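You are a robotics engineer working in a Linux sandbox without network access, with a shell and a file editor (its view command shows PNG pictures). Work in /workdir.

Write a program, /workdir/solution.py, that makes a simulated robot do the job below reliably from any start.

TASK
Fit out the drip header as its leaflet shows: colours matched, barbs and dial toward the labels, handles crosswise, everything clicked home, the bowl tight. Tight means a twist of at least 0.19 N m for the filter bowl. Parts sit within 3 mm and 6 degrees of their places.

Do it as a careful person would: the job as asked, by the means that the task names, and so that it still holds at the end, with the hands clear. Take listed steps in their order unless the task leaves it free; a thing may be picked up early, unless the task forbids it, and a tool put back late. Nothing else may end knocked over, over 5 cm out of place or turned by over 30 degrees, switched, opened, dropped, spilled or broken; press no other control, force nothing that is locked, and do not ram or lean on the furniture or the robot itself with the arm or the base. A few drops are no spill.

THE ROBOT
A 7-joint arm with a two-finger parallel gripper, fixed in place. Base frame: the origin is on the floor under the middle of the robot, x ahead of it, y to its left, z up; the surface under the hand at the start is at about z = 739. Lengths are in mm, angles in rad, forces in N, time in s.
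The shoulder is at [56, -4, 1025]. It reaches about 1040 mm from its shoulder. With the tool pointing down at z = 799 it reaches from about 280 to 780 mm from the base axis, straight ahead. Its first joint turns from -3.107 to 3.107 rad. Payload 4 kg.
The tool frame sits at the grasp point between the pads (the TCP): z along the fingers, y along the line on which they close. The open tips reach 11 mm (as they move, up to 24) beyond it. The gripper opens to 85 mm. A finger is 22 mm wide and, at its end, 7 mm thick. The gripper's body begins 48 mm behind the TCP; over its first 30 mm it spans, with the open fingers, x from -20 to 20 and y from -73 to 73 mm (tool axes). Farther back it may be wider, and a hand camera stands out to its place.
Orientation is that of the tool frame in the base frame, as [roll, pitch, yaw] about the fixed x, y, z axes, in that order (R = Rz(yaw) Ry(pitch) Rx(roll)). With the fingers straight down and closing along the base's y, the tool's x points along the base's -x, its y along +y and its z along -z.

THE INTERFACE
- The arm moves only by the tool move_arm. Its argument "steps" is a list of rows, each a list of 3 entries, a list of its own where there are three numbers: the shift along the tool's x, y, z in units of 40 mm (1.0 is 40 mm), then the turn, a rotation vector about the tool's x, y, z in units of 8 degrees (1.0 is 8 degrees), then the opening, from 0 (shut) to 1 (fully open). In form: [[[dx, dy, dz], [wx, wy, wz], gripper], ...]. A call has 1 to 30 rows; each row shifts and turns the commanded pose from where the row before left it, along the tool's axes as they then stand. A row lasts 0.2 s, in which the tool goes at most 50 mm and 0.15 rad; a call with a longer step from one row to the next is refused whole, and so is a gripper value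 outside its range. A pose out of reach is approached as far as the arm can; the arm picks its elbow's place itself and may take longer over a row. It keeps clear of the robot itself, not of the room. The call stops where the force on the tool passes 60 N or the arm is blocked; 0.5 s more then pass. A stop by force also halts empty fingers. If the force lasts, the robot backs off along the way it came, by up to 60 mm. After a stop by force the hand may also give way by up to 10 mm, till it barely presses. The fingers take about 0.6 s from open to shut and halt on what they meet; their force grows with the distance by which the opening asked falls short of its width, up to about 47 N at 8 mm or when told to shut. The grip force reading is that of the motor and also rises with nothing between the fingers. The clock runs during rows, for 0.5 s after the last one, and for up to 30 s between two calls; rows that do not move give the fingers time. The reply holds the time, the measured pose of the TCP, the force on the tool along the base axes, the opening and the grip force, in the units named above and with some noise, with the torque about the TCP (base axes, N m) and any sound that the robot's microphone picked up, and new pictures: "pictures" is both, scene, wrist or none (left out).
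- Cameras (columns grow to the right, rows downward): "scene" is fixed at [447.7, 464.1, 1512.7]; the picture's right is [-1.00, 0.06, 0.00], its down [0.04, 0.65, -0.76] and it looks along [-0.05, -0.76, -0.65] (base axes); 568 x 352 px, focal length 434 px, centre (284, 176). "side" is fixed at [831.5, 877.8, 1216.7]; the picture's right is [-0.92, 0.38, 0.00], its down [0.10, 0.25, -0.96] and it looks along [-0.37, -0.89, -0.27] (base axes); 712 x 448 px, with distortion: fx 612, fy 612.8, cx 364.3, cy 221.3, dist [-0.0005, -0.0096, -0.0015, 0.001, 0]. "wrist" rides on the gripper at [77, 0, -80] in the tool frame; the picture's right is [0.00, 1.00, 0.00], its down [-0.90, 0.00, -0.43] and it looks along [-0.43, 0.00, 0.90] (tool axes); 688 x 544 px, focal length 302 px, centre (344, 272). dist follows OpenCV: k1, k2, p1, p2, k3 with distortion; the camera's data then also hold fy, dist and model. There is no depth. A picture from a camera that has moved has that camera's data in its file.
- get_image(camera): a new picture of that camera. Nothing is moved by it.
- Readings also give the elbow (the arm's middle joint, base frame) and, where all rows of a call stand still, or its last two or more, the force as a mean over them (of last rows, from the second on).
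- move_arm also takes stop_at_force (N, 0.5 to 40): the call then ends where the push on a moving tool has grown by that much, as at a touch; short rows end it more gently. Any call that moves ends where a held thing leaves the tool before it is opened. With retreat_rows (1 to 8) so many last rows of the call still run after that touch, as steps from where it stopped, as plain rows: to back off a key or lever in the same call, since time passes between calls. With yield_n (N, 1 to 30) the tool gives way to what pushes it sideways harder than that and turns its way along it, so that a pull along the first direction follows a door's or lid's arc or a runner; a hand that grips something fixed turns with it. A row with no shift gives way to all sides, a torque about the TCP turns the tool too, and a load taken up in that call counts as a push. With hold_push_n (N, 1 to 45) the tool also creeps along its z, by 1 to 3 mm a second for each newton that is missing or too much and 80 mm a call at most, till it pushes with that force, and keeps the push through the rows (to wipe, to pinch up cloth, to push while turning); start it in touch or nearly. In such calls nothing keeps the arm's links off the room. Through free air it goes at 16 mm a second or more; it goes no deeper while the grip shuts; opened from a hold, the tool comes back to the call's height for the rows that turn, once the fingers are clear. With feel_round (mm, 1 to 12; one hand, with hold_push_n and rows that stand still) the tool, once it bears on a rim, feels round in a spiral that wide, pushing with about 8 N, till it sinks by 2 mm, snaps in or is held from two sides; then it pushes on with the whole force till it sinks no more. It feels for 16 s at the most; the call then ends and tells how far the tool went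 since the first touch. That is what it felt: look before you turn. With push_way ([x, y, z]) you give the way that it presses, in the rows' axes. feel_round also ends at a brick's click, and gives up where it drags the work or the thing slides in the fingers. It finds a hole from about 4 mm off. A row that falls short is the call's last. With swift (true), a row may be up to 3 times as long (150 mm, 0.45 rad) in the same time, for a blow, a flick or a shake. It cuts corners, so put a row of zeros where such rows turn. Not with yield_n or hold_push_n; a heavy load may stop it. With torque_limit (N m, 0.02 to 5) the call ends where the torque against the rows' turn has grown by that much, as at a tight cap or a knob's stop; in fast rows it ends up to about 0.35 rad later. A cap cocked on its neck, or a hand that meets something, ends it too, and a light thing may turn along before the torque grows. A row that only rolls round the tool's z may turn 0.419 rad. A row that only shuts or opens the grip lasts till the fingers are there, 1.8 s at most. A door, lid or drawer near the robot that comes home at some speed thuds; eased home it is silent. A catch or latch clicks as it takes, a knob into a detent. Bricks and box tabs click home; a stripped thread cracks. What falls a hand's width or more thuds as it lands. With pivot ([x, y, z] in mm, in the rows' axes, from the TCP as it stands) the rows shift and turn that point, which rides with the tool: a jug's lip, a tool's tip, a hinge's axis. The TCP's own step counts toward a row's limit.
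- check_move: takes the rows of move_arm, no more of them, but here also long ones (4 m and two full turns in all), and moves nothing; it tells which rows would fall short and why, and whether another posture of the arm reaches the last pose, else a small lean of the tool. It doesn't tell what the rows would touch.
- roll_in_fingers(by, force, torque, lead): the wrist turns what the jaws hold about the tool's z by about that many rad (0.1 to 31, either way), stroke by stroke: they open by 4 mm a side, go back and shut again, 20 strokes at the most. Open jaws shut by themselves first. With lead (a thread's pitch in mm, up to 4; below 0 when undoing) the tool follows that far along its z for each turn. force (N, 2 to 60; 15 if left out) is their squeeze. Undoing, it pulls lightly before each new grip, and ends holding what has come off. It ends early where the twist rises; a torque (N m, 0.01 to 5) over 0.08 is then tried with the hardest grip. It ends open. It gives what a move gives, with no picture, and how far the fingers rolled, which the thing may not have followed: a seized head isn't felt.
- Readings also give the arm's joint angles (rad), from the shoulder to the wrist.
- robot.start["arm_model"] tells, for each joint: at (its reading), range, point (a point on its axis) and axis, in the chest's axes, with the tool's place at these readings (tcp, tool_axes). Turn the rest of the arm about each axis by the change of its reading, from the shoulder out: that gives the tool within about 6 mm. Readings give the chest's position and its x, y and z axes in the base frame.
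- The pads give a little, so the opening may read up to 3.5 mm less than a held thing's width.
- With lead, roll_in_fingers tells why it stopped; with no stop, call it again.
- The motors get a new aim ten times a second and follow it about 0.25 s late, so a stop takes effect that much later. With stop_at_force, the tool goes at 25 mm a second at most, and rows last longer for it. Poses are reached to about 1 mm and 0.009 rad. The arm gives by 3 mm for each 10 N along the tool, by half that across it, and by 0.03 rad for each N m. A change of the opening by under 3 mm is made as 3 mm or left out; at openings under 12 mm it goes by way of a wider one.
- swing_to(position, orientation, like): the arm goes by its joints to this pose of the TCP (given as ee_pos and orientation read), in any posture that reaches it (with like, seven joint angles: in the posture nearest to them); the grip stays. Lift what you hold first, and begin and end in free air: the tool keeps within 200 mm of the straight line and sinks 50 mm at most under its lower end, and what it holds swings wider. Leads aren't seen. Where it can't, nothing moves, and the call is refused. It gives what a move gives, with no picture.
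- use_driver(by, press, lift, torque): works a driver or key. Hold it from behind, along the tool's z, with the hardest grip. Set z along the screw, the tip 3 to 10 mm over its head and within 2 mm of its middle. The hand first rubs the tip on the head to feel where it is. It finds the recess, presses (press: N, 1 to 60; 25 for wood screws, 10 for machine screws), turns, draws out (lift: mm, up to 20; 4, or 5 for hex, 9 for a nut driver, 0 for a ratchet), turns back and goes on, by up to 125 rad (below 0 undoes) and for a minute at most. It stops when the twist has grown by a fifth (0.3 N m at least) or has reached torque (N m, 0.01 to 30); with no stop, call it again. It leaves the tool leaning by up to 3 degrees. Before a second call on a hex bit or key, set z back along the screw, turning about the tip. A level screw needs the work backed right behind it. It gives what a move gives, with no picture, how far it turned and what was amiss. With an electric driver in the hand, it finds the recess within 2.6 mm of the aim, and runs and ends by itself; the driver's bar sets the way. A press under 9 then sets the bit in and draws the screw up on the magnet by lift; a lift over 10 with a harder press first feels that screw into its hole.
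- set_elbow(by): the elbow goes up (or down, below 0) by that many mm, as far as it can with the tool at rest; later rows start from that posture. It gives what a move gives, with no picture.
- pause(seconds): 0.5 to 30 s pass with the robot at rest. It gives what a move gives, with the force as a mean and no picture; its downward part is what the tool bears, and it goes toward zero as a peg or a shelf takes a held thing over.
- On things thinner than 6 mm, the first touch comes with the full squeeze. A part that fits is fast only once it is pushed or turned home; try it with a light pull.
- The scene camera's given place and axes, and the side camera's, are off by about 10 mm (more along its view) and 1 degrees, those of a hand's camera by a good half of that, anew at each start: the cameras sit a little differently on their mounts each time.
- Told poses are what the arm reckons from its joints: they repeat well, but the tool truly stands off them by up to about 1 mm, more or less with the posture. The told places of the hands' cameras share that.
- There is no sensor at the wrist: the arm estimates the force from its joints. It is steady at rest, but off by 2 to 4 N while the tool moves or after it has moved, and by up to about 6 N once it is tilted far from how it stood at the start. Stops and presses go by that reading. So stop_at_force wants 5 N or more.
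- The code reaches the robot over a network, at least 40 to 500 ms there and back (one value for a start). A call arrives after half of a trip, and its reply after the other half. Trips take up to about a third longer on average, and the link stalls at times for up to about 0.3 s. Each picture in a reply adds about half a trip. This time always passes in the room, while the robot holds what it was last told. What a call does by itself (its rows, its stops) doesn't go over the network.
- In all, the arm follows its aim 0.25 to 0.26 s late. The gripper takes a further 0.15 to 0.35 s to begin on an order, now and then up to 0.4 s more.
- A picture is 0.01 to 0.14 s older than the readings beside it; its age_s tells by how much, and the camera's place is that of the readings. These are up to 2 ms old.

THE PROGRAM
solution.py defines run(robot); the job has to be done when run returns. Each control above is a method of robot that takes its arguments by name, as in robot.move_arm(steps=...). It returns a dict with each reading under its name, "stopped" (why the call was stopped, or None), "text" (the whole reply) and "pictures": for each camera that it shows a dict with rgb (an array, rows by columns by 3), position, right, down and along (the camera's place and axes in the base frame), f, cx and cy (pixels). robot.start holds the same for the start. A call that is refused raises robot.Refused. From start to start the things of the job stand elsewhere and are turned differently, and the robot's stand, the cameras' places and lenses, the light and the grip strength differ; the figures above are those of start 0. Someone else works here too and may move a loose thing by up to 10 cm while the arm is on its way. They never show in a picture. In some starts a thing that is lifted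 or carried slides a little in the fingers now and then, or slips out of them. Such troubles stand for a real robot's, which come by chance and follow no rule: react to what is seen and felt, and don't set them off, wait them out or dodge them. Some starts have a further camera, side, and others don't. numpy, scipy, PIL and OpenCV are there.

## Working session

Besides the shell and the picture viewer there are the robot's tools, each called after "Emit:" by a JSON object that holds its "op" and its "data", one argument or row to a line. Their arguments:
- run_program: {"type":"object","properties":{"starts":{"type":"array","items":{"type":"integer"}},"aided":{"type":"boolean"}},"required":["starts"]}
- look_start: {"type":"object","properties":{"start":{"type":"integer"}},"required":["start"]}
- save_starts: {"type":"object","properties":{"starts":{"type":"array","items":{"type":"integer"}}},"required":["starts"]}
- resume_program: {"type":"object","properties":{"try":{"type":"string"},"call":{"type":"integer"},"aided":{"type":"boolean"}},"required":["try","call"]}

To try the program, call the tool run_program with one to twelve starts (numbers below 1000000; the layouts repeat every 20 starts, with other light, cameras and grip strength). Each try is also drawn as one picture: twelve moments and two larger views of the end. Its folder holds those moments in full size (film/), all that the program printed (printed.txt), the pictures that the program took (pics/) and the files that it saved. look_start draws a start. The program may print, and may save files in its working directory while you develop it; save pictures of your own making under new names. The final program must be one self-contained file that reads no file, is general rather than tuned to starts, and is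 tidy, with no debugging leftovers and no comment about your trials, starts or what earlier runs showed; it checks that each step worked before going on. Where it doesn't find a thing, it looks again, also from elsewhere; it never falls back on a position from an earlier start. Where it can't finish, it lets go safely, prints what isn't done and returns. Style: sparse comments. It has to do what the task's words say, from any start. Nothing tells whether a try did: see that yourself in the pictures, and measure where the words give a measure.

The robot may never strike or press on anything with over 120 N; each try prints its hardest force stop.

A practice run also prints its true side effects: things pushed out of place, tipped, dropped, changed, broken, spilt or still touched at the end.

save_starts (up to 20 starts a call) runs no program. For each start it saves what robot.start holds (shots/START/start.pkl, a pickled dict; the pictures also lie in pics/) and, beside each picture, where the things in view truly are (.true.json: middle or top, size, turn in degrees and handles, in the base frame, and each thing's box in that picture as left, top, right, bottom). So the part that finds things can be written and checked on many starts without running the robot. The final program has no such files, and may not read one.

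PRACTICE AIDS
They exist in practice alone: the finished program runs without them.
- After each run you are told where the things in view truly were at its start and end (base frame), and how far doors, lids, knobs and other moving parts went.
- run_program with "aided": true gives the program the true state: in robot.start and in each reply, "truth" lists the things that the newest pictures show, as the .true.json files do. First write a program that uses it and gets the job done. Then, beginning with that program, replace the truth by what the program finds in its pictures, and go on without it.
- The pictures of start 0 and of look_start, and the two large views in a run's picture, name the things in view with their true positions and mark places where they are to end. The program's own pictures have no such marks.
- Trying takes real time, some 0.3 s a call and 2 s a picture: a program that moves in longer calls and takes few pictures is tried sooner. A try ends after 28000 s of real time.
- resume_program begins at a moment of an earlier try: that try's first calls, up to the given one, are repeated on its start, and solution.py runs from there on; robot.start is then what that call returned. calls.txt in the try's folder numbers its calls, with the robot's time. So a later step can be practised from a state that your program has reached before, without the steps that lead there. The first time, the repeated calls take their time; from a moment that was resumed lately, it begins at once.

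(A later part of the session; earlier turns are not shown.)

```bash
cd /workdir && cat src/70_job.py src/45_slide.py
```

```text
class Hand:
    """Picks parts up, carries them and puts them in place, watching and feeling each step."""

    def __init__(self, pilot):
        self.pilot, self.arm, self.model, self.scene = pilot, pilot.arm, pilot.model, pilot.scene
        self.grasp = self.gap = self.imprint = None

    def go_near(self, T, lift, end):
        """Travels to a pose near T, in a posture from which T and the ways out of it can be reached."""
        joints = self.model.easiest(*ways_out(T, lift))
        if joints is None or (joints := self.model.track(joints, end)) is None:
            raise Trouble('it is out of reach')
        self.pilot.travel(joints)

    def move(self, T, stride=25.0, **options):
        if not self.arm.line(T, stride, **options):
            raise Trouble(f'the arm stopped: {self.arm.stopped}')

    def follow(self, part, T, view, afresh):
        """Finds the part in a near view; the tool pose T as it has moved with the part, or None if that is far."""
        before = part.pose
        if afresh:
            self.scene.review(part, view)
        elif (found := self.scene.polish(part, before, [view], 1.0))[0] > part.least - 0.25:
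            part.put(found[1])
        twist = rotvec(part.pose[:3, :3] @ before[:3, :3].T)
        if part.lead == GLIMPSED or part.apart(before, part.pose) > 12 or np.linalg.norm(twist) > 0.25:
            return None
        return pose(t=apply(part.pose, part.middle)) @ turn(twist[2]) @ pose(t=-apply(before, part.middle)) @ T

    def pick(self, part, grasp):
        """Lifts the part; False if it does not lie as was thought."""
        T = part.pose @ grasp.approach
        part.misses.append(T)
        self.arm.opening = (hand_room(T, grasp.width, self.pilot.obstacles(part))[1] or 85) / 85
        self.go_near(T, HOVER, backed(T, HOVER))
        if (T := self.follow(part, T, self.pilot.picture(part), True)) is None:
            return False
        T = shifted(T, max(1.2 - over_table(T, grasp.width), 0) * EZ)
        opening = hand_room(T, grasp.width, self.pilot.obstacles(part), 0.3)[1]
        if opening is None:
            return False
        self.arm.opening = opening / 85
        self.move(backed(T, 40))
        self.move(T, 6, stop_at_force=10)
        self.arm.settle(T)
        if (T := self.follow(part, T, self.pilot.picture(part), False)) is None:
            raise Trouble(f'the {part} has moved')
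        self.arm.settle(shifted(T, (self.arm.tool[2, 3] - T[2, 3]) * EZ), 1.0)
        self.arm.set_gap(0)
        if not -5 < self.arm.gap - grasp.width < 2.5:
            self.arm.set_gap(opening)
            raise Trouble(f'the fingers missed the {part}')
        hold = inv(self.arm.tool) @ part.pose @ grasp.approach @ inv(grasp.tool)
        hold[1, 3] -= apply(hold, part.middle)[1]
        self.pilot.held, self.pilot.hold, self.grasp, self.gap = part, hold, grasp, self.arm.gap
        self.imprint = Imprint(self.pilot.picture(), part, hold, grasp.width, self.scene.solids(part))
        self.move(shifted(self.arm.tool, 20 * EZ), 8)
        self.move(shifted(self.arm.tool, (HOVER - 20) * EZ))
        part.misses, part.mirages = [], []
        return True

    def sweep(self, part, T, stroke):
        """Pushes a part along with the shut fingertips."""
        self.arm.set_gap(0)
        self.go_near(T, HOVER, backed(T, HOVER))
        self.move(backed(T, 35))
        self.move(T, 5, stop_at_force=8)
        self.arm.line(shifted(T, stroke), 3, stop_at_force=12)
        part.put(shifted(part.pose, self.arm.tool[:3, 3] - T[:3, 3]), GLIMPSED)
        self.move(T, 8)
        self.back_off()

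    def holding(self):
        return self.pilot.held is not None and self.arm.gap > self.grasp.width - 7

    def check_hold(self):
        """Notes how the part has slid in the fingers since they shut."""
        part = self.pilot.held
        if not self.holding():
            raise Trouble('it has slipped out of the fingers')
        if self.imprint:
            view = self.pilot.picture()
            sights = [(view, self.scene.solids(part) + self.scene.labels + view.fingers)]
            self.pilot.hold = self.imprint.find(view, lambda hold: self.scene.judge(part, view.tool @ hold, sights)[0])
            if self.pilot.hold is None or abs(self.arm.gap - self.gap) > 2.5:
                self.pilot.hold, self.imprint = self.imprint.hold, None
                raise Trouble('it has turned in the fingers')

    def carry(self, goal):
        """Brings the held part over its goal."""
        part = self.pilot.held
        T, lift = goal @ inv(self.pilot.hold), self.scene.lift(part, goal)
        self.go_near(T, lift, shifted(T, lift * EZ))
        self.check_hold()
        T = goal @ inv(self.pilot.hold)
        if clearance(T, hand_balls(self.grasp.width), self.pilot.obstacles(part)) < -2 or over_table(T, self.grasp.width) < -5:
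            raise Trouble(f'the {part} has slid too far in the fingers')
        self.move(shifted(T, lift * EZ))

    def foot(self):
        return (self.arm.tool @ self.pilot.hold)[2, 3] - TABLE

    def lower(self, goal, slow_from, force):
        """Takes the held part down to just under this pose, till it bears on something."""
        T = goal @ inv(self.pilot.hold)
        start = self.arm.tool[2, 3] - T[2, 3]
        heights = [*np.arange(start, slow_from, -5.0)[1:], *np.arange(min(start, slow_from), -4, -2.0)]
        self.arm.follow([shifted(T, height * EZ) for height in heights], stop_at_force=force)
        if not self.holding():
            raise Trouble('it has slipped out of the fingers')

    def down(self):
        return (-self.arm.tool[2, :3]).tolist()

    def push(self, force):
        """Pushes straight down. The loaded arm bends outward, so the rows take the tool as far inward."""
        arm, held = self.arm, min(force, 45)
        T = shifted(arm.tool, 0.11 * (held - arm.force[2]) * unit((self.model.shoulder - arm.tool[:3, 3]) * [1, 1, 0]))
        arm.follow([between(arm.tool, T, 0.5)] + [T] * 5, hold_push_n=held, push_way=self.down())
        if force > held:
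            arm.line(shifted(arm.tool, -0.6 * (force - held) * EZ), 1)

    def set_down(self, place):
        """Sets the held part down and lets it go."""
        part, goal = self.pilot.held, place.goal
        for force in (7, 12):
            self.lower(goal, 8, force)
            if self.foot() < goal[2, 3] - TABLE + 3:
                break
        landed = self.imprint and abs(self.foot() + TABLE - goal[2, 3]) < 5
        self.let_go(goal, place.opening)
        part.lead = EXPECTED if landed else GLIMPSED
        self.back_off()

    def enter(self, goal):
        """Sets the held part into its seat, feeling for the hole where it meets the rim."""
        part = self.pilot.held
        for width in (3, 6):
            above = shifted(goal, (part.over - part.seat + 10) * EZ) @ inv(self.pilot.hold)
            if self.arm.line(above, 10, stop_at_force=12):
                self.arm.settle(above)
            self.lower(goal, part.rim - part.seat + 4, part.drag + 8)
            if self.is_in(goal, part.depths[0]):
                return
            self.arm.rest(2, hold_push_n=part.drag + part.feel, push_way=self.down(), feel_round=width)
            if self.is_in(goal, part.depths[1]):
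                return
            self.push(5)
            self.move(shifted(self.arm.tool, (part.over + 15 - self.foot()) * EZ), 10)
            self.check_hold()
        raise Trouble(f'the {part} does not go in')

    def is_in(self, goal, depth):
        if not self.holding():
            raise Trouble('it has slipped out of the fingers')
        part, aside = self.pilot.held, np.hypot(*(self.arm.tool @ self.pilot.hold - goal)[:2, 3])
        return aside < part.play and self.foot() < part.rim - depth

    def push_home(self, part, forces):
        """Pushes down ever harder till the part clicks or something gives way, and eases off again."""
        start, gap = self.arm.tool, self.arm.gap

        def over():
            return ((part.clicks and self.arm.clicked) or np.hypot(*(self.arm.tool - start)[:2, 3]) > 4
                    or abs(self.arm.gap - gap) > 2.5 or (self.pilot.held and self.foot() < part.seat - 4))

        for force in forces:
            for _ in range(4):
                before = self.arm.tool[2, 3]
                if not over():
                    self.push(force)
                if before - self.arm.tool[2, 3] < 3.5:
                    break
        self.push(5)

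    def let_go(self, T, opening):
        """Opens the fingers on a part that then rests at this pose."""
        self.arm.set_gap(opening)
        self.pilot.held.put(T)
        self.pilot.held = None

    def back_off(self):
        self.move(backed(self.arm.tool, 25), 8)
        self.move(backed(self.arm.tool, HOVER - 25))

    def reach_down(self, part, height, gap):
        """Goes over a seated part; returns the tool pose with the fingertips at this height on its axis."""
        tip, solids = apply(part.pose, (0, 0, height)), self.pilot.obstacles(part)
        for lean in np.arange(0, 36, 3) * DEG:
            way_in = unit((tip - self.model.shoulder) * [1, 1, 0]) * np.sin(lean) - EZ * np.cos(lean)
            tools = np.array([backed(frame(way_in, level(k * np.pi / 6), tip), fingertip(gap)) for k in range(12)])
            costs = strain_at(self.model, tools, 45) + [hand_room(T, gap, solids)[0] for T in tools]
            if costs.min() < 3:
                self.arm.opening = gap / 85
                self.go_near(tools[costs.argmin()], 45, backed(tools[costs.argmin()], 45))
                return tools[costs.argmin()]
        raise Trouble(f'the top of the {part} is out of reach')

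    def press(self, part, extra):
        """Presses a seated part down with the fingertips; returns how high its foot then stands."""
        T = self.reach_down(part, part.height - part.stem, part.press_gap)
        self.arm.set_gap(part.press_gap)
        self.move(shifted(T, 20 * EZ))
        self.arm.settle(shifted(T, 20 * EZ))
        self.arm.line(shifted(T, -8 * EZ), 2, stop_at_force=7)
        self.push_home(part, [force + extra for force in part.presses])
        foot = apply(self.arm.tool, (0, 0, fingertip(part.press_gap) - 1.3))[2] - part.height + part.stem - TABLE
        self.move(shifted(self.arm.tool, 50 * EZ))
        return foot

    def slip_over(self, T, opening):
        """Brings the open fingers round a seated part."""
        self.arm.opening = opening / 85
        self.go_near(T, HOVER, backed(T, HOVER))
        self.move(backed(T, 35))
        self.move(T, 6, stop_at_force=10)
        self.arm.settle(T)

    def straighten(self, cartridge, force):
        """Sets a cartridge upright in its bore by gripping it one way and then the other, and pushes it down."""
        tip = apply(self.scene.seat(cartridge), (0, 0, cartridge.rim - cartridge.seat + 6))
        T = backed(frame(-EZ, np.cross(tip - self.model.shoulder, EZ), tip), fingertip(14))
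        self.slip_over(T, 30)
        self.arm.set_gap(0)
        self.arm.set_gap(30)
        T = T @ turn(np.pi / 2)
        self.move(T)
        self.arm.settle(T)
        self.arm.set_gap(0)
        if gripped := self.arm.gap > 8:
            self.push_home(cartridge, [force])
        self.arm.set_gap(30)
        self.back_off()
        if not gripped:
            raise Trouble(f'the {cartridge} is not in its seat')

    def squaring(self, part, T):
        """The poses through which the tool goes from this one as it turns a seated part square."""
        twist = self.scene.twist(part)
        return [part.pose @ turn(-angle) @ inv(part.pose) @ T for angle in np.linspace(0, twist, int(abs(twist) / 0.08) + 2)[1:]]

    def can_square(self, part, grasp):
        T, balls, solids = part.pose @ grasp.approach, hand_balls(grasp.width), self.pilot.obstacles(part)
        poses, q = self.squaring(part, T), self.model.easiest(*ways_out(T, HOVER))
        return (q is not None and all(clearance(U, balls, solids) > 1 for U in poses)
                and all((q := self.model.track(q, U)) is not None for U in [*poses, backed(poses[-1], HOVER)]))

    def square(self, plan):
        part, T = plan.part, plan.part.pose @ plan.grasp.approach
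        self.slip_over(T, hand_room(T, plan.grasp.width, self.pilot.obstacles(part))[1])
        self.arm.set_gap(0)
        start = self.arm.tool
        self.arm.follow(self.squaring(part, start), torque_limit=0.6)
        self.arm.set_gap(plan.place.opening)
        part.put(part.pose @ turn(rotvec(self.arm.tool[:3, :3] @ start[:3, :3].T)[2]))

    def screw(self, bowl):
        """Turns the bowl down its thread, after a turn back if it has jammed before; True once it is tight."""
        T = self.reach_down(bowl, bowl.height - 30, 72)
        self.move(T, 6, stop_at_force=10)
        self.arm.settle(T)
        if bowl.home:
            self.arm.call('roll_in_fingers', by=-5.0, force=45, torque=3 * TIGHT, lead=-3)
        tight = False
        for _ in range(4):
            self.arm.call('roll_in_fingers', by=25.0, force=30, torque=TIGHT, lead=3)
            if tight := 'twist' in (self.arm.stopped or ''):
                break
        self.arm.set_gap(76)
        self.back_off()
        return tight


TIGHT = 0.45
TRIES, STALLS = 20, 3  # moves for one part, and attempts to set it right before it is taken out again


class Job:
    """Works through the leaflet's steps."""

    def __init__(self, pilot):
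        self.pilot, self.arm, self.scene, self.hand = pilot, pilot.arm, pilot.scene, Hand(pilot)
        self.busy = None  # the part that the hand is at

    def inspect(self, part, views):
        """Measures how a part stands in its seat, in these views and those that show how it is turned."""
        top = apply(self.scene.header, (part.x, 0, 110))
        for side in part.sides:
            views = views + self.pilot.look(apply(self.scene.header, (part.x, side, 270)), top, None, part)
        score, T = self.scene.verify(part, views)
        if score > part.least - 0.1:
            part.put(T, EXPECTED)
        elif not (part.home and part.clicks):
            raise Trouble(f'the {part} is not seen in its seat')

    def leave(self, part):
        """Takes the open hand off a part in its seat, and judges whether it is fitted."""
        views = [self.pilot.picture(part)]
        self.hand.back_off()
        self.inspect(part, views + [self.pilot.picture(part)])
        part.fitted = part.home and self.scene.true_to_seat(part) and part.pose[2, 3] - TABLE < part.seat + 3.5

    def finish(self, part):
        """Drives home a part that stands in its seat, harder each time, and feels how high it then stands."""
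        self.busy, self.arm.clicked, extra = part, False, 4 * part.stalls
        if isinstance(part, Bowl):
            part.home = self.hand.screw(part)
        elif isinstance(part, Cartridge):
            self.hand.straighten(part, 28 + extra)
        high = self.hand.press(part, extra) - part.seat
        if part.clicks:
            part.home |= self.arm.clicked or (high < 0.5 and part.stalls == STALLS - 1)
        elif not isinstance(part, Bowl):
            part.home = high < 1.7 + 0.3 * part.stalls
        if not (part.home and -3.5 < high < 2.5):
            part.stalls = min(part.stalls + 1, STALLS - (isinstance(part, Bowl) and part.home))
            raise Trouble(f'the {part} does not go home')
        if part.turns:
            self.inspect(part, [self.pilot.picture(part)])
        else:
            part.put(self.scene.seat(part))
        part.fitted = self.scene.true_to_seat(part)

    def square(self, plan):
        self.busy = part = plan.part
        part.stalls += 1
        self.hand.square(plan)
        self.leave(part)

    def carry_out(self, plan):
        part, goal, hand = plan.part, plan.place.goal, self.hand
        self.busy = part
        if not hand.pick(part, plan.grasp):
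            return
        part.home, part.stalls = False, 0
        hand.carry(goal)
        if not self.scene.in_seat(part, goal):
            part.moves += 1
            hand.set_down(plan.place)
            return
        self.arm.clicked = False
        hand.enter(goal)
        hand.push_home(part, part.pushes if plan.final else ())
        high = hand.foot() - part.seat
        part.home = self.arm.clicked if part.clicks else isinstance(part, Pack) and abs(high) < 2.5
        hand.let_go(shifted(goal, np.clip(high, 0, part.rim - part.seat) * EZ), plan.place.opening)
        self.leave(part)

    def advance(self, part):
        """Makes one move toward fitting a part, once all things that may have moved are found again."""
        self.busy = None
        for thing in self.scene.things:
            if thing.pose is not None and thing is not part:
                with contextlib.suppress(Trouble):
                    find(self.pilot, thing)
        find(self.pilot, part)
        seated = self.scene.in_seat(part, part.pose) and part.stalls < STALLS
        if seated and self.scene.true_to_seat(part):
            return self.finish(part)
        plan = plan_for(self.pilot, part)
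        turnable = seated and not part.home and (isinstance(part, Gauge) or abs(self.scene.twist(part)) < 30 * DEG)
        if turnable and plan and plan.final and self.hand.can_square(part, plan.grasp):
            return self.square(plan)
        if not plan or plan.cost > 14:
            plan = plan_room_for(self.pilot, part, plan.cost - 5 if plan else 25) or plan
        if plan:
            return self.carry_out(plan)
        self.busy = part
        if sweep := plan_sweep(self.pilot, part):
            return self.hand.sweep(part, *sweep)
        raise Stuck(f'there is no way to take hold of the {part}')

    def recover(self):
        """Frees the hand after a step has failed; what it still holds goes down on the table."""
        pilot, arm, hand, part = self.pilot, self.arm, self.hand, self.pilot.held
        for _ in range(2):
            if hand.holding():
                with contextlib.suppress(Trouble):
                    return self.put_aside(part)
        if pilot.held:
            if hand.holding():
                arm.line(shifted(arm.tool, (TABLE - lowest(arm.tool, pilot.load())) * EZ), 4, stop_at_force=7)
            hand.let_go(self.scene.landing(part, arm.tool @ pilot.hold), hand.grasp.width + 12)
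            part.moves = 0
        if self.busy:
            self.busy.lead = GLIMPSED
        if lowest(arm.tool, pilot.load()) < TABLE + 55 or clearance(arm.tool, pilot.load(), self.scene.solids()) < 20:
            arm.line(backed(arm.tool, 50), 10, stop_at_force=25)
        return None

    def put_aside(self, part):
        hand = self.hand
        if hand.foot() < part.over + 15:
            hand.move(shifted(self.arm.tool, (part.over + 15 - hand.foot()) * EZ), 10)
        hand.check_hold()
        T, spots = self.arm.tool @ self.pilot.hold, free_spots(self.pilot, part, self.arm.tool[:3, 3])
        for rest in [part.settled(T)] + [part.resting(rest, 0, EZ) for rest in part.rests]:
            if place := table_goals(self.pilot, part, rest, spots).place(hand.grasp._replace(tool=inv(self.pilot.hold))):
                part.moves = 0
                hand.carry(place.goal)
                return hand.set_down(place)
        raise Trouble(f'there is no place for the {part}')

    def fit(self, parts):
        """Fits the parts of one step, in any order; one that gives trouble waits for the others."""
        waiting, tries = list(parts), collections.Counter()
        while waiting:
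            part = waiting[0]
            tries[part] += 1
            try:
                self.advance(part)
            except Trouble as trouble:
                print(f'{part}: {trouble}')
                self.recover()
                tries[part] += TRIES // 4 * isinstance(trouble, Stuck)
                waiting = waiting[1:] + [part]
            waiting = [part for part in waiting if not part.fitted and tries[part] < TRIES]
        return all(part.fitted for part in parts)

    def do(self):
        for thing in self.scene.things:
            with contextlib.suppress(Trouble):
                find(self.pilot, thing)
        for _, parts in itertools.groupby(self.scene.parts, type):
            if not self.fit(list(parts)):
                break


def run(robot):
    pilot = Pilot(robot)
    try:
        survey(pilot)
        Job(pilot).do()
    except Trouble as trouble:
        print(trouble)
    with contextlib.suppress(Trouble):
        pilot.arm.set_gap(85 if pilot.held else pilot.arm.gap)
        pilot.arm.rise(60)
    undone = [str(part) for part in pilot.scene.parts if not part.fitted] if pilot.scene else ['any part']
    print('Not fitted: ' + ', '.join(undone) if undone else 'The drip header is fitted out.')


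def squared_slopes(view, blur):
    """The square of each pixel's slope as a complex number, and its brightness."""
    image = cv2.GaussianBlur(view.raw.astype(np.float32), (0, 0), blur) + 12
    slopes = (cv2.Sobel(image, cv2.CV_32F, 1, 0) + 1j * cv2.Sobel(image, cv2.CV_32F, 0, 1)) / 8
    return np.mean((slopes / image) ** 2, -1), image.mean(-1)


def edge_field(view):
    """For each pixel the direction of its edge, as a complex number of twice its angle that is near 1 on a clear edge."""
    field, light = squared_slopes(view, 1.0)
    power = np.abs(field)
    grain = np.percentile((power * light ** 2)[light < 200], 20) / light ** 2
    return field / (np.maximum(power, cv2.dilate(power, np.ones((5, 5)))) + np.maximum(0.012 ** 2, 30 * grain))


class Imprint:
    """The edges that a part shows in the shut fingers, by which to tell later how it has slid."""

    def __init__(self, view, part, hold, width, others):
        solids, field = placed(part.body, view.tool @ hold), edge_field(view)
        fine, coarse = (np.abs(squared_slopes(view, blur)[0]) for blur in (1.0, 3.0))
        sharp = (np.abs(field) > 0.55) & (fine > 2.5 * coarse)  # soft shading changes with the light
        pixels = np.argwhere(view.paint(solids, 2) & ~view.hand & sharp)[:, ::-1]
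        pixels = pixels[::len(pixels) // 300 + 1]
        ends = view.origin + np.column_stack([(pixels - view.centre) / view.f, np.ones(len(pixels))]) @ view.camera[:3, :3].T
        depths, hidden = (np.min([Solid(s.corners, s.colour, s.planes - [0, 0, 0, 1.2]).crossing(view.origin, ends) for s in group], 0)
                          for group in (solids, others))
        hit = depths < hidden
        self.points = apply(inv(view.tool), view.origin + (ends - view.origin)[hit] * (depths[hit, None] + 1.5))
        self.edges, self.hold, self.plain_match = view.read(field, pixels[hit]), hold, 0.5
        self.hinge, self.angles = pose(t=(fingertip(width) - 8) * EZ) @ SIDEWAYS, np.arange(-11, 12) * 0.05
        if isinstance(part, Gauge):  # it rolls round its dial, which only its stem shows
            stem = np.sum(apply(inv(hold), self.points)[:, 2] < 24)
            self.hinge, self.angles = hold @ DIAL, np.arange(-12, 13) * 0.03 if stem > 30 else np.zeros(1)
            self.plain_match = 0.65

    def slide(self, aside, along, angle):
        return pose(t=(aside, 0, along)) @ self.hinge @ turn(angle) @ inv(self.hinge)

    def scores(self, view, field, asides, alongs, angles):
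        """How well the edges match after each slide, the same less what speaks against so great a one, and the slides."""
        shifts = np.array([(x, 0, z) for x in asides for z in alongs], np.float32)
        rows = []
        for angle in angles:
            pixels = view.project(apply(self.slide(0, 0, angle), self.points) + shifts[:, None], view.eye).astype(np.float32)
            found = cv2.remap(np.dstack([field.real, field.imag]), pixels, None, cv2.INTER_LINEAR)
            rows.append((found[..., 0] @ self.edges.real + found[..., 1] @ self.edges.imag) / np.sum(np.abs(self.edges) ** 2))
        scores = np.reshape(rows, (len(angles), len(asides), len(alongs))).transpose(1, 2, 0)
        slides = np.stack(np.meshgrid(asides, alongs, angles, indexing='ij'), -1)
        return scores, scores - np.minimum(np.abs(slides) @ [0.018, 0.012, 0.35], 0.15) - 0.15 * np.abs(slides[..., 2]), slides

    def find(self, view, judge):
        """The part's pose in the tool's frame in a later view, or None; the judge scores a pose by the part's colours."""
        field = edge_field(view)
        still = self.scores(view, field, [0], [0], [0])[0].item() if len(self.points) > 20 else 1.0
        if still > self.plain_match:
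            return self.hold
        scores, odds, slides = self.scores(view, field, np.arange(-20, 20.1), np.arange(-14, 28.1), self.angles)
        peaks = np.argwhere(odds == maximum_filter(odds, 5))
        options = [(still + 0.07, still, self.hold)]
        options += [(odds[k], scores[k], self.slide(*slides[k]) @ self.hold)
                    for k in sorted(map(tuple, peaks), key=lambda k: -odds[k])[:12]]
        _, score, hold = max(options, key=lambda option: option[0] + 0.5 * judge(option[2]))
        return hold if score > 0.22 or judge(hold) > 0.15 else None
```

```bash
cd /workdir && cat src/35_parts.py src/16_hand.py src/50_grasp.py
```

```text
SIDEWAYS = turn(np.pi / 2, EX)
DIAL = pose(t=(0, 0, 47.5)) @ SIDEWAYS
# The lead in score that a thing's known pose has over any other that a single view suggests.
GLIMPSED, EXPECTED, STUDIED = 0.0, 0.08, 0.3
# A grip line runs through a part between these two points; the pads close on it, along one of its ways or any way.
GripLine = collections.namedtuple('GripLine', 'start end width ways cost', defaults=(None, 0))
# Two patches of a thing that tell which way round it is: the percentile of brightness to compare, and its least log ratio.
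Shading = collections.namedtuple('Shading', 'dark light percentile ratio')


def band(radius, low, high):
    """Points on a band round the z axis, and their normals."""
    normals = np.array([level(a) for a in np.arange(0, 2 * np.pi, 0.06)])
    return radius * normals + np.resize(np.linspace(low, high, 4), len(normals))[:, None] * EZ, normals


def underside(xs, ys):
    return np.array(list(itertools.product(xs, ys, [0]))), -EZ


def dial_patch(side):
    """Points on the gauge's dial (1), rim (0) or back (-1), and their normals."""
    points, normals = (band(11, 11 * side, 11 * side)[0], side * EZ) if side else band(22.5, -5, 5)
    return apply(DIAL, points), normals @ DIAL[:3, :3].T


class Thing:
    """A thing's frame has its origin at the foot and z up its axis. It rests at one of its (tilt, spin) in degrees."""
    rests, base = [(0, 0)], EZ  # it rests firmly on a face across the base axis
    turns = 0  # how many turns about its axis look alike; 0 for a round thing
    least = 0.45  # the score from which it counts as found
    shadings, trust = [], 0.05  # the weight of a view that shows them

    def __init__(self, colour):
        self.colour, self.body = colour, self.build(colour)
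        self.middle = middle_of(self.body)
        self.corners = np.vstack([solid.corners for solid in self.body])
        self.radius = np.linalg.norm(self.corners - self.middle, axis=1).max()
        self.balls = balls_round(self.body)
        self.last, self.mirages = None, []  # where its middle was last seen, and where it only seemed to be
        self.misses = []  # the tool's poses that failed to lift it
        self.put(None, GLIMPSED)

    def put(self, T, lead=None):
        self.pose, self.solids = T, [] if T is None else placed(self.body, T)
        self.lead = self.lead if lead is None else lead
        if T is not None:
            self.last = apply(T, self.middle)

    @contextlib.contextmanager
    def taken_away(self):
        T = self.pose
        self.put(None)
        yield
        self.put(T)

    def on_spot(self, T, spot):
        """This pose, shifted so that the middle is over a spot and the lowest corner on it."""
        return shifted(T, spot - [*apply(T, self.middle)[:2], apply(T, self.corners)[:, 2].min()])

    def resting(self, rest, yaw, spot):
        return self.on_spot(turn(yaw) @ turn(rest[0] * DEG, EX) @ turn(rest[1] * DEG), spot)

    def settled(self, T):
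        """This pose, tipped over to the nearest rest."""
        count, up = self.turns or 180, T[2, :3]
        ups = [(turn(tilt * DEG, EX) @ turn(spin * DEG + 2 * np.pi * k / count))[2, :3]
               for tilt, spin in self.rests for k in range(count)]
        nearest = max(ups, key=lambda other: other @ up)
        return T @ turn(angle_between(nearest, up), unit(np.cross(nearest, up)))

    def flipped(self, T):
        return T @ pose(t=self.corners[:, 2].max() * EZ) @ turn(np.pi, EX)

    def shadings_at(self, T):
        return self.shadings

    def attitudes(self):
        """Poses that are turned every which way."""
        spins = np.arange(8 // self.turns if self.turns else 1) * np.pi / 4
        return [turn(yaw) @ turn(tilt, EX) @ turn(spin) for tilt in np.arange(9) * np.pi / 8 for spin in spins
                for yaw in np.linspace(0, 2 * np.pi, int(15 * np.sin(tilt)) + 1, endpoint=False)]

    def yaws(self, rest):
        count = 24 if rest[0] % 180 else 24 // self.turns if self.turns else 1
        return np.arange(count) * np.pi / 12

    def apart(self, A, B):
        """How far two poses of it differ, at its ends and, unless it is round, at its sides."""
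        ends = np.array([(0, 0, 0), (0, 0, self.corners[:, 2].max()), (self.turns and 20, 0, 0)])
        return min(np.linalg.norm(apply(A @ turn(2 * np.pi * k / max(self.turns, 1)), ends) - apply(B, ends), axis=1).max()
                   for k in range(max(self.turns, 1)))

    def __str__(self):
        return f'{self.colour} {self.name}' if self.colour in COLOURS else self.name


class LongRack(Thing):
    name, turns = 'long rack', 2

    @staticmethod
    def build(colour):
        return [box((-94, 94), (-22, 22), (0, 19), colour)]


class ShortRack(Thing):
    name, turns = 'short rack', 2

    @staticmethod
    def build(colour):
        return [box((-65, 65), (-22, 22), (0, 19), colour)]


class Part(Thing):
    """Fitted, a part is turned as the header's frame is, with its foot at x and the height of its seat.

    On the way down its foot passes the top of what it goes over, and then the rim of the fit.
    """
    stands, clicks = True, True
    pushes, presses = (20, 30), (30, 38, 45)  # the forces that may drive it home, in the grip and with the fingertips
    drag, feel = 0, 11  # the friction of the fit, and the push with which to feel for it
    depths, play = (5, 5), 8  # how far under the rim its foot counts as in, before and after feeling, and how far aside
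    slant, press_gap, stem = 15 * DEG, 0, 0
    lays = [(90, 0)]  # how it may be laid down on its side
    sides = ()  # from where across the header to check how it is turned
    flats, end_face = 24, 0  # the sides on which pads may close, and the radius of ends that it can be taken by

    def __init__(self, colour, x):
        super().__init__(colour)
        self.x, self.home, self.fitted = x, False, False
        self.moves, self.stalls = 0, 0  # how often it has been set down, and set right in its seat


class Cartridge(Part):
    name, height, over, rim, seat = 'cartridge', 32, 73, 73, 58.5
    clicks, pushes, presses, drag, end_face = False, (18,), (15,), 8, 7
    rests = [(0, 0), (90, 0)]
    grips = [GripLine((0, 0, 2), (0, 0, 30), 14)]

    @staticmethod
    def build(colour):
        return [lathe([(5.5, 0), (7, 2), (7, 30), (5.5, 32)], colour, 16)]


class Tap(Part):
    name, height, over, rim, seat, turns, flats = 'tap', 61, 91, 73, 59, 1, 12
    pushes, press_gap, stem, sides = (), 14, 9, (0,)  # it can't be turned once home, so it is checked first
    rests = [(0, 0)] + [(90, spin) for spin in (74, -74, 110, -110, 145, -145, 180)]
    lays = [(90, spin) for spin in (180, 74, -74)]
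    grips = [GripLine((0, 0, 1), (0, 0, 33), 34)]

    @staticmethod
    def build(colour):
        return [rod(17.2, 0, 34, colour, 12, np.pi / 12), rod(16, 34, 52, 'black'),
                box((-3.5, 3.5), (-3.5, 3.5), (52, 61), 'yellow'),
                rod(4.5, 15, 38, 'black', 12).at(pose(t=(0, 0, 43)) @ SIDEWAYS)]


class Handle(Part):
    name, height, over, rim, seat, turns = 'handle', 17, 120, 120, 111, 2
    rests, sides = [(0, 0), (90, 11), (90, -11), (180, 0)], (0,)
    shadings = [Shading(underside((-1.5, 0, 1.5), (-1.5, 0, 1.5)), underside((-13, -9, 9, 13), (-1.5, 1.5)), 50, 0.2)]
    grips = [GripLine((0, 0, 0), (0, 0, 17), 16, [EY]), GripLine((0, 0, 0), (0, 0, 17), 40, [EX], 1)]

    @staticmethod
    def build(colour):
        plan = [(i * x, j * y) for x, y in ((20, 4.1), (1, 7.8)) for i in (-1, 1) for j in (-1, 1)]
        return [Solid([(x, y, z) for x, y in plan for z in (0, 17)], colour)]


class Gauge(Part):
    name, height, over, rim, seat, turns = 'gauge', 70, 71, 71, 57.5, 1
    stands, base, pushes, feel, play = False, EY, (20, 30, 40), 8, 4.5
    rests = [(90, 0), (90, 180)] + [(tilt, spin) for tilt in (75, 100, 135, 165) for spin in (90, -90)]
    lays, sides = [(90, 0), (75, 90), (75, -90)], (0, -130)
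    shadings, trust = [Shading(dial_patch(0), dial_patch(1), 50, 0.45), Shading(dial_patch(-1), dial_patch(0), 50, -0.45)], 0.3
    grips = [GripLine((0, 0, 30), (0, 0, 66), 22, [EY]),
             GripLine((0, -11, 47.5), (0, 11, 47.5), 45, [rot(k * 25 * DEG * EY) @ EX for k in range(-2, 3)], 1)]

    @staticmethod
    def build(colour):
        return [rod(22.5, -11, 11, colour, 32).at(DIAL), rod(20, 11, 11.2, 'white').at(DIAL),
                rod(8.7, 15.5, 26, 'yellow', 6), rod(5, 0, 15.5, 'yellow', 12)]

    def flipped(self, T):
        return T @ turn(np.pi)

    def shadings_at(self, T):
        """A back that faces the light is brighter than the rim, as the dial is."""
        return self.shadings if abs(T[2, 1]) < 0.5 else []


class Spine(Part):
    name, height, over, rim, seat = 'spine', 92, 70, 70, 58
    least, slant = 0.3, 25 * DEG
    rests = [(0, 0), (90, 0)]
    shadings = [Shading(band(7.5, 23, 28), band(7.5, 13.5, 18), 12, 0.2)]
    grips = [GripLine((0, 0, 4), (0, 0, 88), 15)]

    @staticmethod
    def build(colour):
        return [lathe([(7.5, 0), (7.5, 87), (5, 91.9)], 'pale', 16), rod(5, 91.9, 92, colour, 16)]


class Pack(Part):
    name, height, over, rim, seat = 'disc pack', 64, 150, 150, 70
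    clicks, pushes, presses, press_gap, end_face = False, (12,), (15,), 22, 14
    rests = [(0, 0), (90, 0)]
    grips = [GripLine((0, 0, 1), (0, 0, 63), 36)]

    @staticmethod
    def build(colour):
        return [rod(18, 0, 64, colour)]


class Bowl(Part):
    name, height, over, rim, seat = 'bowl', 107, 150, 70, 59
    clicks, pushes, presses, depths = False, (), (15,), (1.3, -4)
    rests = [(0, 0), (92, 0)]
    shadings = [Shading(band(28, 10, 24), band(25, 80, 95), 50, 0.0)]
    grips = [GripLine((0, 0, 30), (0, 0, 98), 50)]

    @staticmethod
    def build(colour):
        return [rod(28, 0, 28, colour), lathe([(25, 28), (25, 98), (22, 103.6), (8, 107)], colour)]


def job_parts(colours):
    """All parts in the leaflet's order, for outlets whose labels have these colours."""
    return ([kind(colour, x) for kind in (Cartridge, Tap, Handle) for colour, x in zip(colours, OUTLET_X)]
            + [Gauge('black', GAUGE_X), Spine('white', 0), Pack('orange', 0), Bowl('grey', 0)])


BODY = np.array([(0, y, -66, 20) for y in (-22, 0, 22)] + [(0, y, -88, 30) for y in (-16, 16)]
                + [(0, 0, z, 41) for z in (-112, -140, -170)] + [(0, 0, z, 50) for z in (-205, -245, -285, -310)]
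                + [(80, y, -95, 23) for y in (-10, 10)] + [(55, 0, -110, 20), (-42, 0, -92, 19), (-42, 0, -108, 19)]
                + [(x, y, -148, 20) for x in (45, 63) for y in (-30, 0, 30)], float)
PALM = box((-32, 32), (-38, 38), (-90, -58), 'black')


def fingertip(gap):
    """How far the tips reach beyond the TCP."""
    return np.sqrt(56.7 ** 2 - (gap / 2 - 5.5) ** 2) - 32


def finger_shapes(gap):
    """The side view (y, z) of a finger and of its links, each with its half width."""
    y, z = gap / 2, fingertip(gap)
    pad = [(y, z), (y + 7, z), (y + 13, z - 6), (y + 13, z - 38), (y, z - 38)]
    links = [(y + 1, z - 43), (y + 13, z - 38), (y + 31, z - 44), (63 + gap / 10, -56 - gap / 4), (7, -77)]
    return (np.array(pad), 11), (np.array(links), 19)


@functools.cache
def finger_solids(gap):
    return [Solid([(x, side * y, z) for x in (-half, half) for y, z in shape], 'black')
            for shape, half in finger_shapes(gap) for side in (-1, 1)]


@functools.cache
def hand_balls(gap):
    """Balls (x, y, z, radius) that cover the hand; the fingers are covered by bare points."""
    points = []
    for shape, half in finger_shapes(gap):
        for a, b in zip(shape, np.roll(shape, -1, 0)):
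            edge = np.linspace(a, b, int(np.linalg.norm(b - a) / (0.65 * half)) + 1, endpoint=False)
            points += [(x, side * y, z, 0) for y, z in edge for x in np.linspace(-half, half, 4) for side in (-1, 1)]
    return np.vstack([points, BODY])


def balls_round(solids):
    return np.array([(*corner, 0) for solid in solids for corner in solid.corners[::1 + len(solid.corners) // 32]]
                    + [(*solid.middle, -solid.distance(solid.middle)) for solid in solids])


def clearance(T, balls, solids, enough=30.0):
    """The least distance from balls that ride on this pose to any of the solids."""
    centres, least = apply(T, balls[:, :3]), enough
    if not solids:
        return least
    middles, radii = np.array([s.middle for s in solids]), np.array([s.radius for s in solids])
    near = cdist(middles, centres) - balls[:, 3] - radii[:, None]
    for k in np.flatnonzero(near.min(1) < enough):
        close = near[k] < least
        if close.any():
            least = min(least, (solids[k].distance(centres[close]) - balls[close, 3]).min())
    return least


# The tool's pose in the frame of the part as it is held and as it lies, the width between the pads, and how far it is
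# from being a firm hold.
Grasp = collections.namedtuple('Grasp', 'tool approach width cost')
PLAYS = (18, 12, 8, 5)


def backed(T, by):
    return T @ pose(t=(0, 0, -by))


def holds_on(line, closing, way_in, middle):
    """The tool's poses for holding a grip line from one direction, with their costs."""
    points, R, tip = np.linspace(line.start, line.end, 65), frame(way_in, closing)[:3, :3], fingertip(line.width)
    length = np.linalg.norm(points[-1] - points[0])
    slant = abs((points[-1] - points[0]) @ way_in) / length
    anchors = points[np.linspace(0, 64, min(int(length / 2) + 1, 11) if slant > 0.3 else 3).astype(int)]
    depths = np.array((0,) if slant > 0.99 else (-3, 2, 6, 11))
    spots = (anchors[:, None] - way_in * (tip - depths)[:, None]).reshape(-1, 3)
    local = (points - spots[:, None]) @ R
    touch = (np.abs(local[..., 0]) < 11.2) & (local[..., 2] < tip + 0.1) & (local[..., 2] > tip - 37)
    count = np.maximum(touch.sum(1), 1)
    aside, lever = (local[..., 0] * touch).sum(1) / count, np.linalg.norm(touch @ points / count[:, None] - middle, axis=1)
    contact = count * length / 65
    costs = line.cost + 12 / contact + (aside / 8) ** 2 + (lever / 60) ** 2
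    return [(pose(R, spots[k]), costs[k]) for k in np.flatnonzero(contact > 4.5)]


def grasps(part):
    """The ways to take hold of a part as it lies."""
    up, lines, found = part.pose[2, :3], list(part.grips), []
    upright, across = abs(up[2]) > 0.95, unit(np.cross(EZ, up))
    if upright:
        round_about = [level(2 * np.pi * k / part.flats) for k in range(part.flats // 2)]
    else:
        round_about = [level(heading(across) + k * 15 * DEG) for k in range(-3, 4)]
    if part.end_face and not upright:
        lines.append(GripLine(part.middle - part.end_face * across, part.middle + part.end_face * across, part.height, [EZ], 2))
    for line in lines:
        along = unit(np.subtract(line.end, line.start))
        for closing in [sign * way for way in line.ways or round_about for sign in (-1, 1) if abs(way @ up) < 0.75]:
            rise = np.arcsin(closing @ up)  # level pads square up a flat side that leans a little
            skew = turn(rise if line.ways and abs(rise) < 0.25 else 0, unit(np.cross(up, closing)))
            skew = pose(t=part.middle) @ skew @ pose(t=-part.middle)
            for lean in np.arange(-180, 180, 15 if upright else 7.5) * DEG:
                way_in = np.cross(closing, along) * np.sin(lean) - along * np.cos(lean)
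                if way_in @ up < -0.4:
                    found += [Grasp(T, skew @ T, line.width, cost + 4 * rise ** 2)
                              for T, cost in holds_on(line, closing, way_in, part.middle)]
    return found


def lowest(poses, balls):
    return (poses[..., 2, :3] @ balls[:, :3].T + poses[..., 2, 3:] - balls[:, 3]).min(-1)


def over_table(poses, width):
    return np.minimum(lowest(poses, hand_balls(width)), lowest(poses, hand_balls(width + 12))) - TABLE


def hand_room(T, width, solids, least=1.0):
    """The cost of the hand's nearness to things as it shuts or opens here, and the opening that suits."""
    best = (np.inf, None)
    shut = min(clearance(T, hand_balls(width), solids, 10), 3 * over_table(T, width))
    for play in PLAYS if shut > least else ():
        balls = hand_balls(width + play)
        room = min(shut, clearance(T, balls, solids, 10), clearance(backed(T, 15), balls, solids, 10))
        if room > least:
            best = min(best, (4 / room - 0.4 + 4 / play - 0.2, min(width + play, 85)), key=lambda option: option[0])
        if room >= shut:
            break
    return best


def slips_on(grasp, part):
    """Whether the open fingers get to this grasp without touching the part."""
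    return all(clearance(backed(grasp.approach, by), hand_balls(grasp.width + play), part.body, 3) > least
               for by, play, least in ((0, 8, 2), (0, 1, -0.7), (12, 8, 2), (25, 8, 2)))
```

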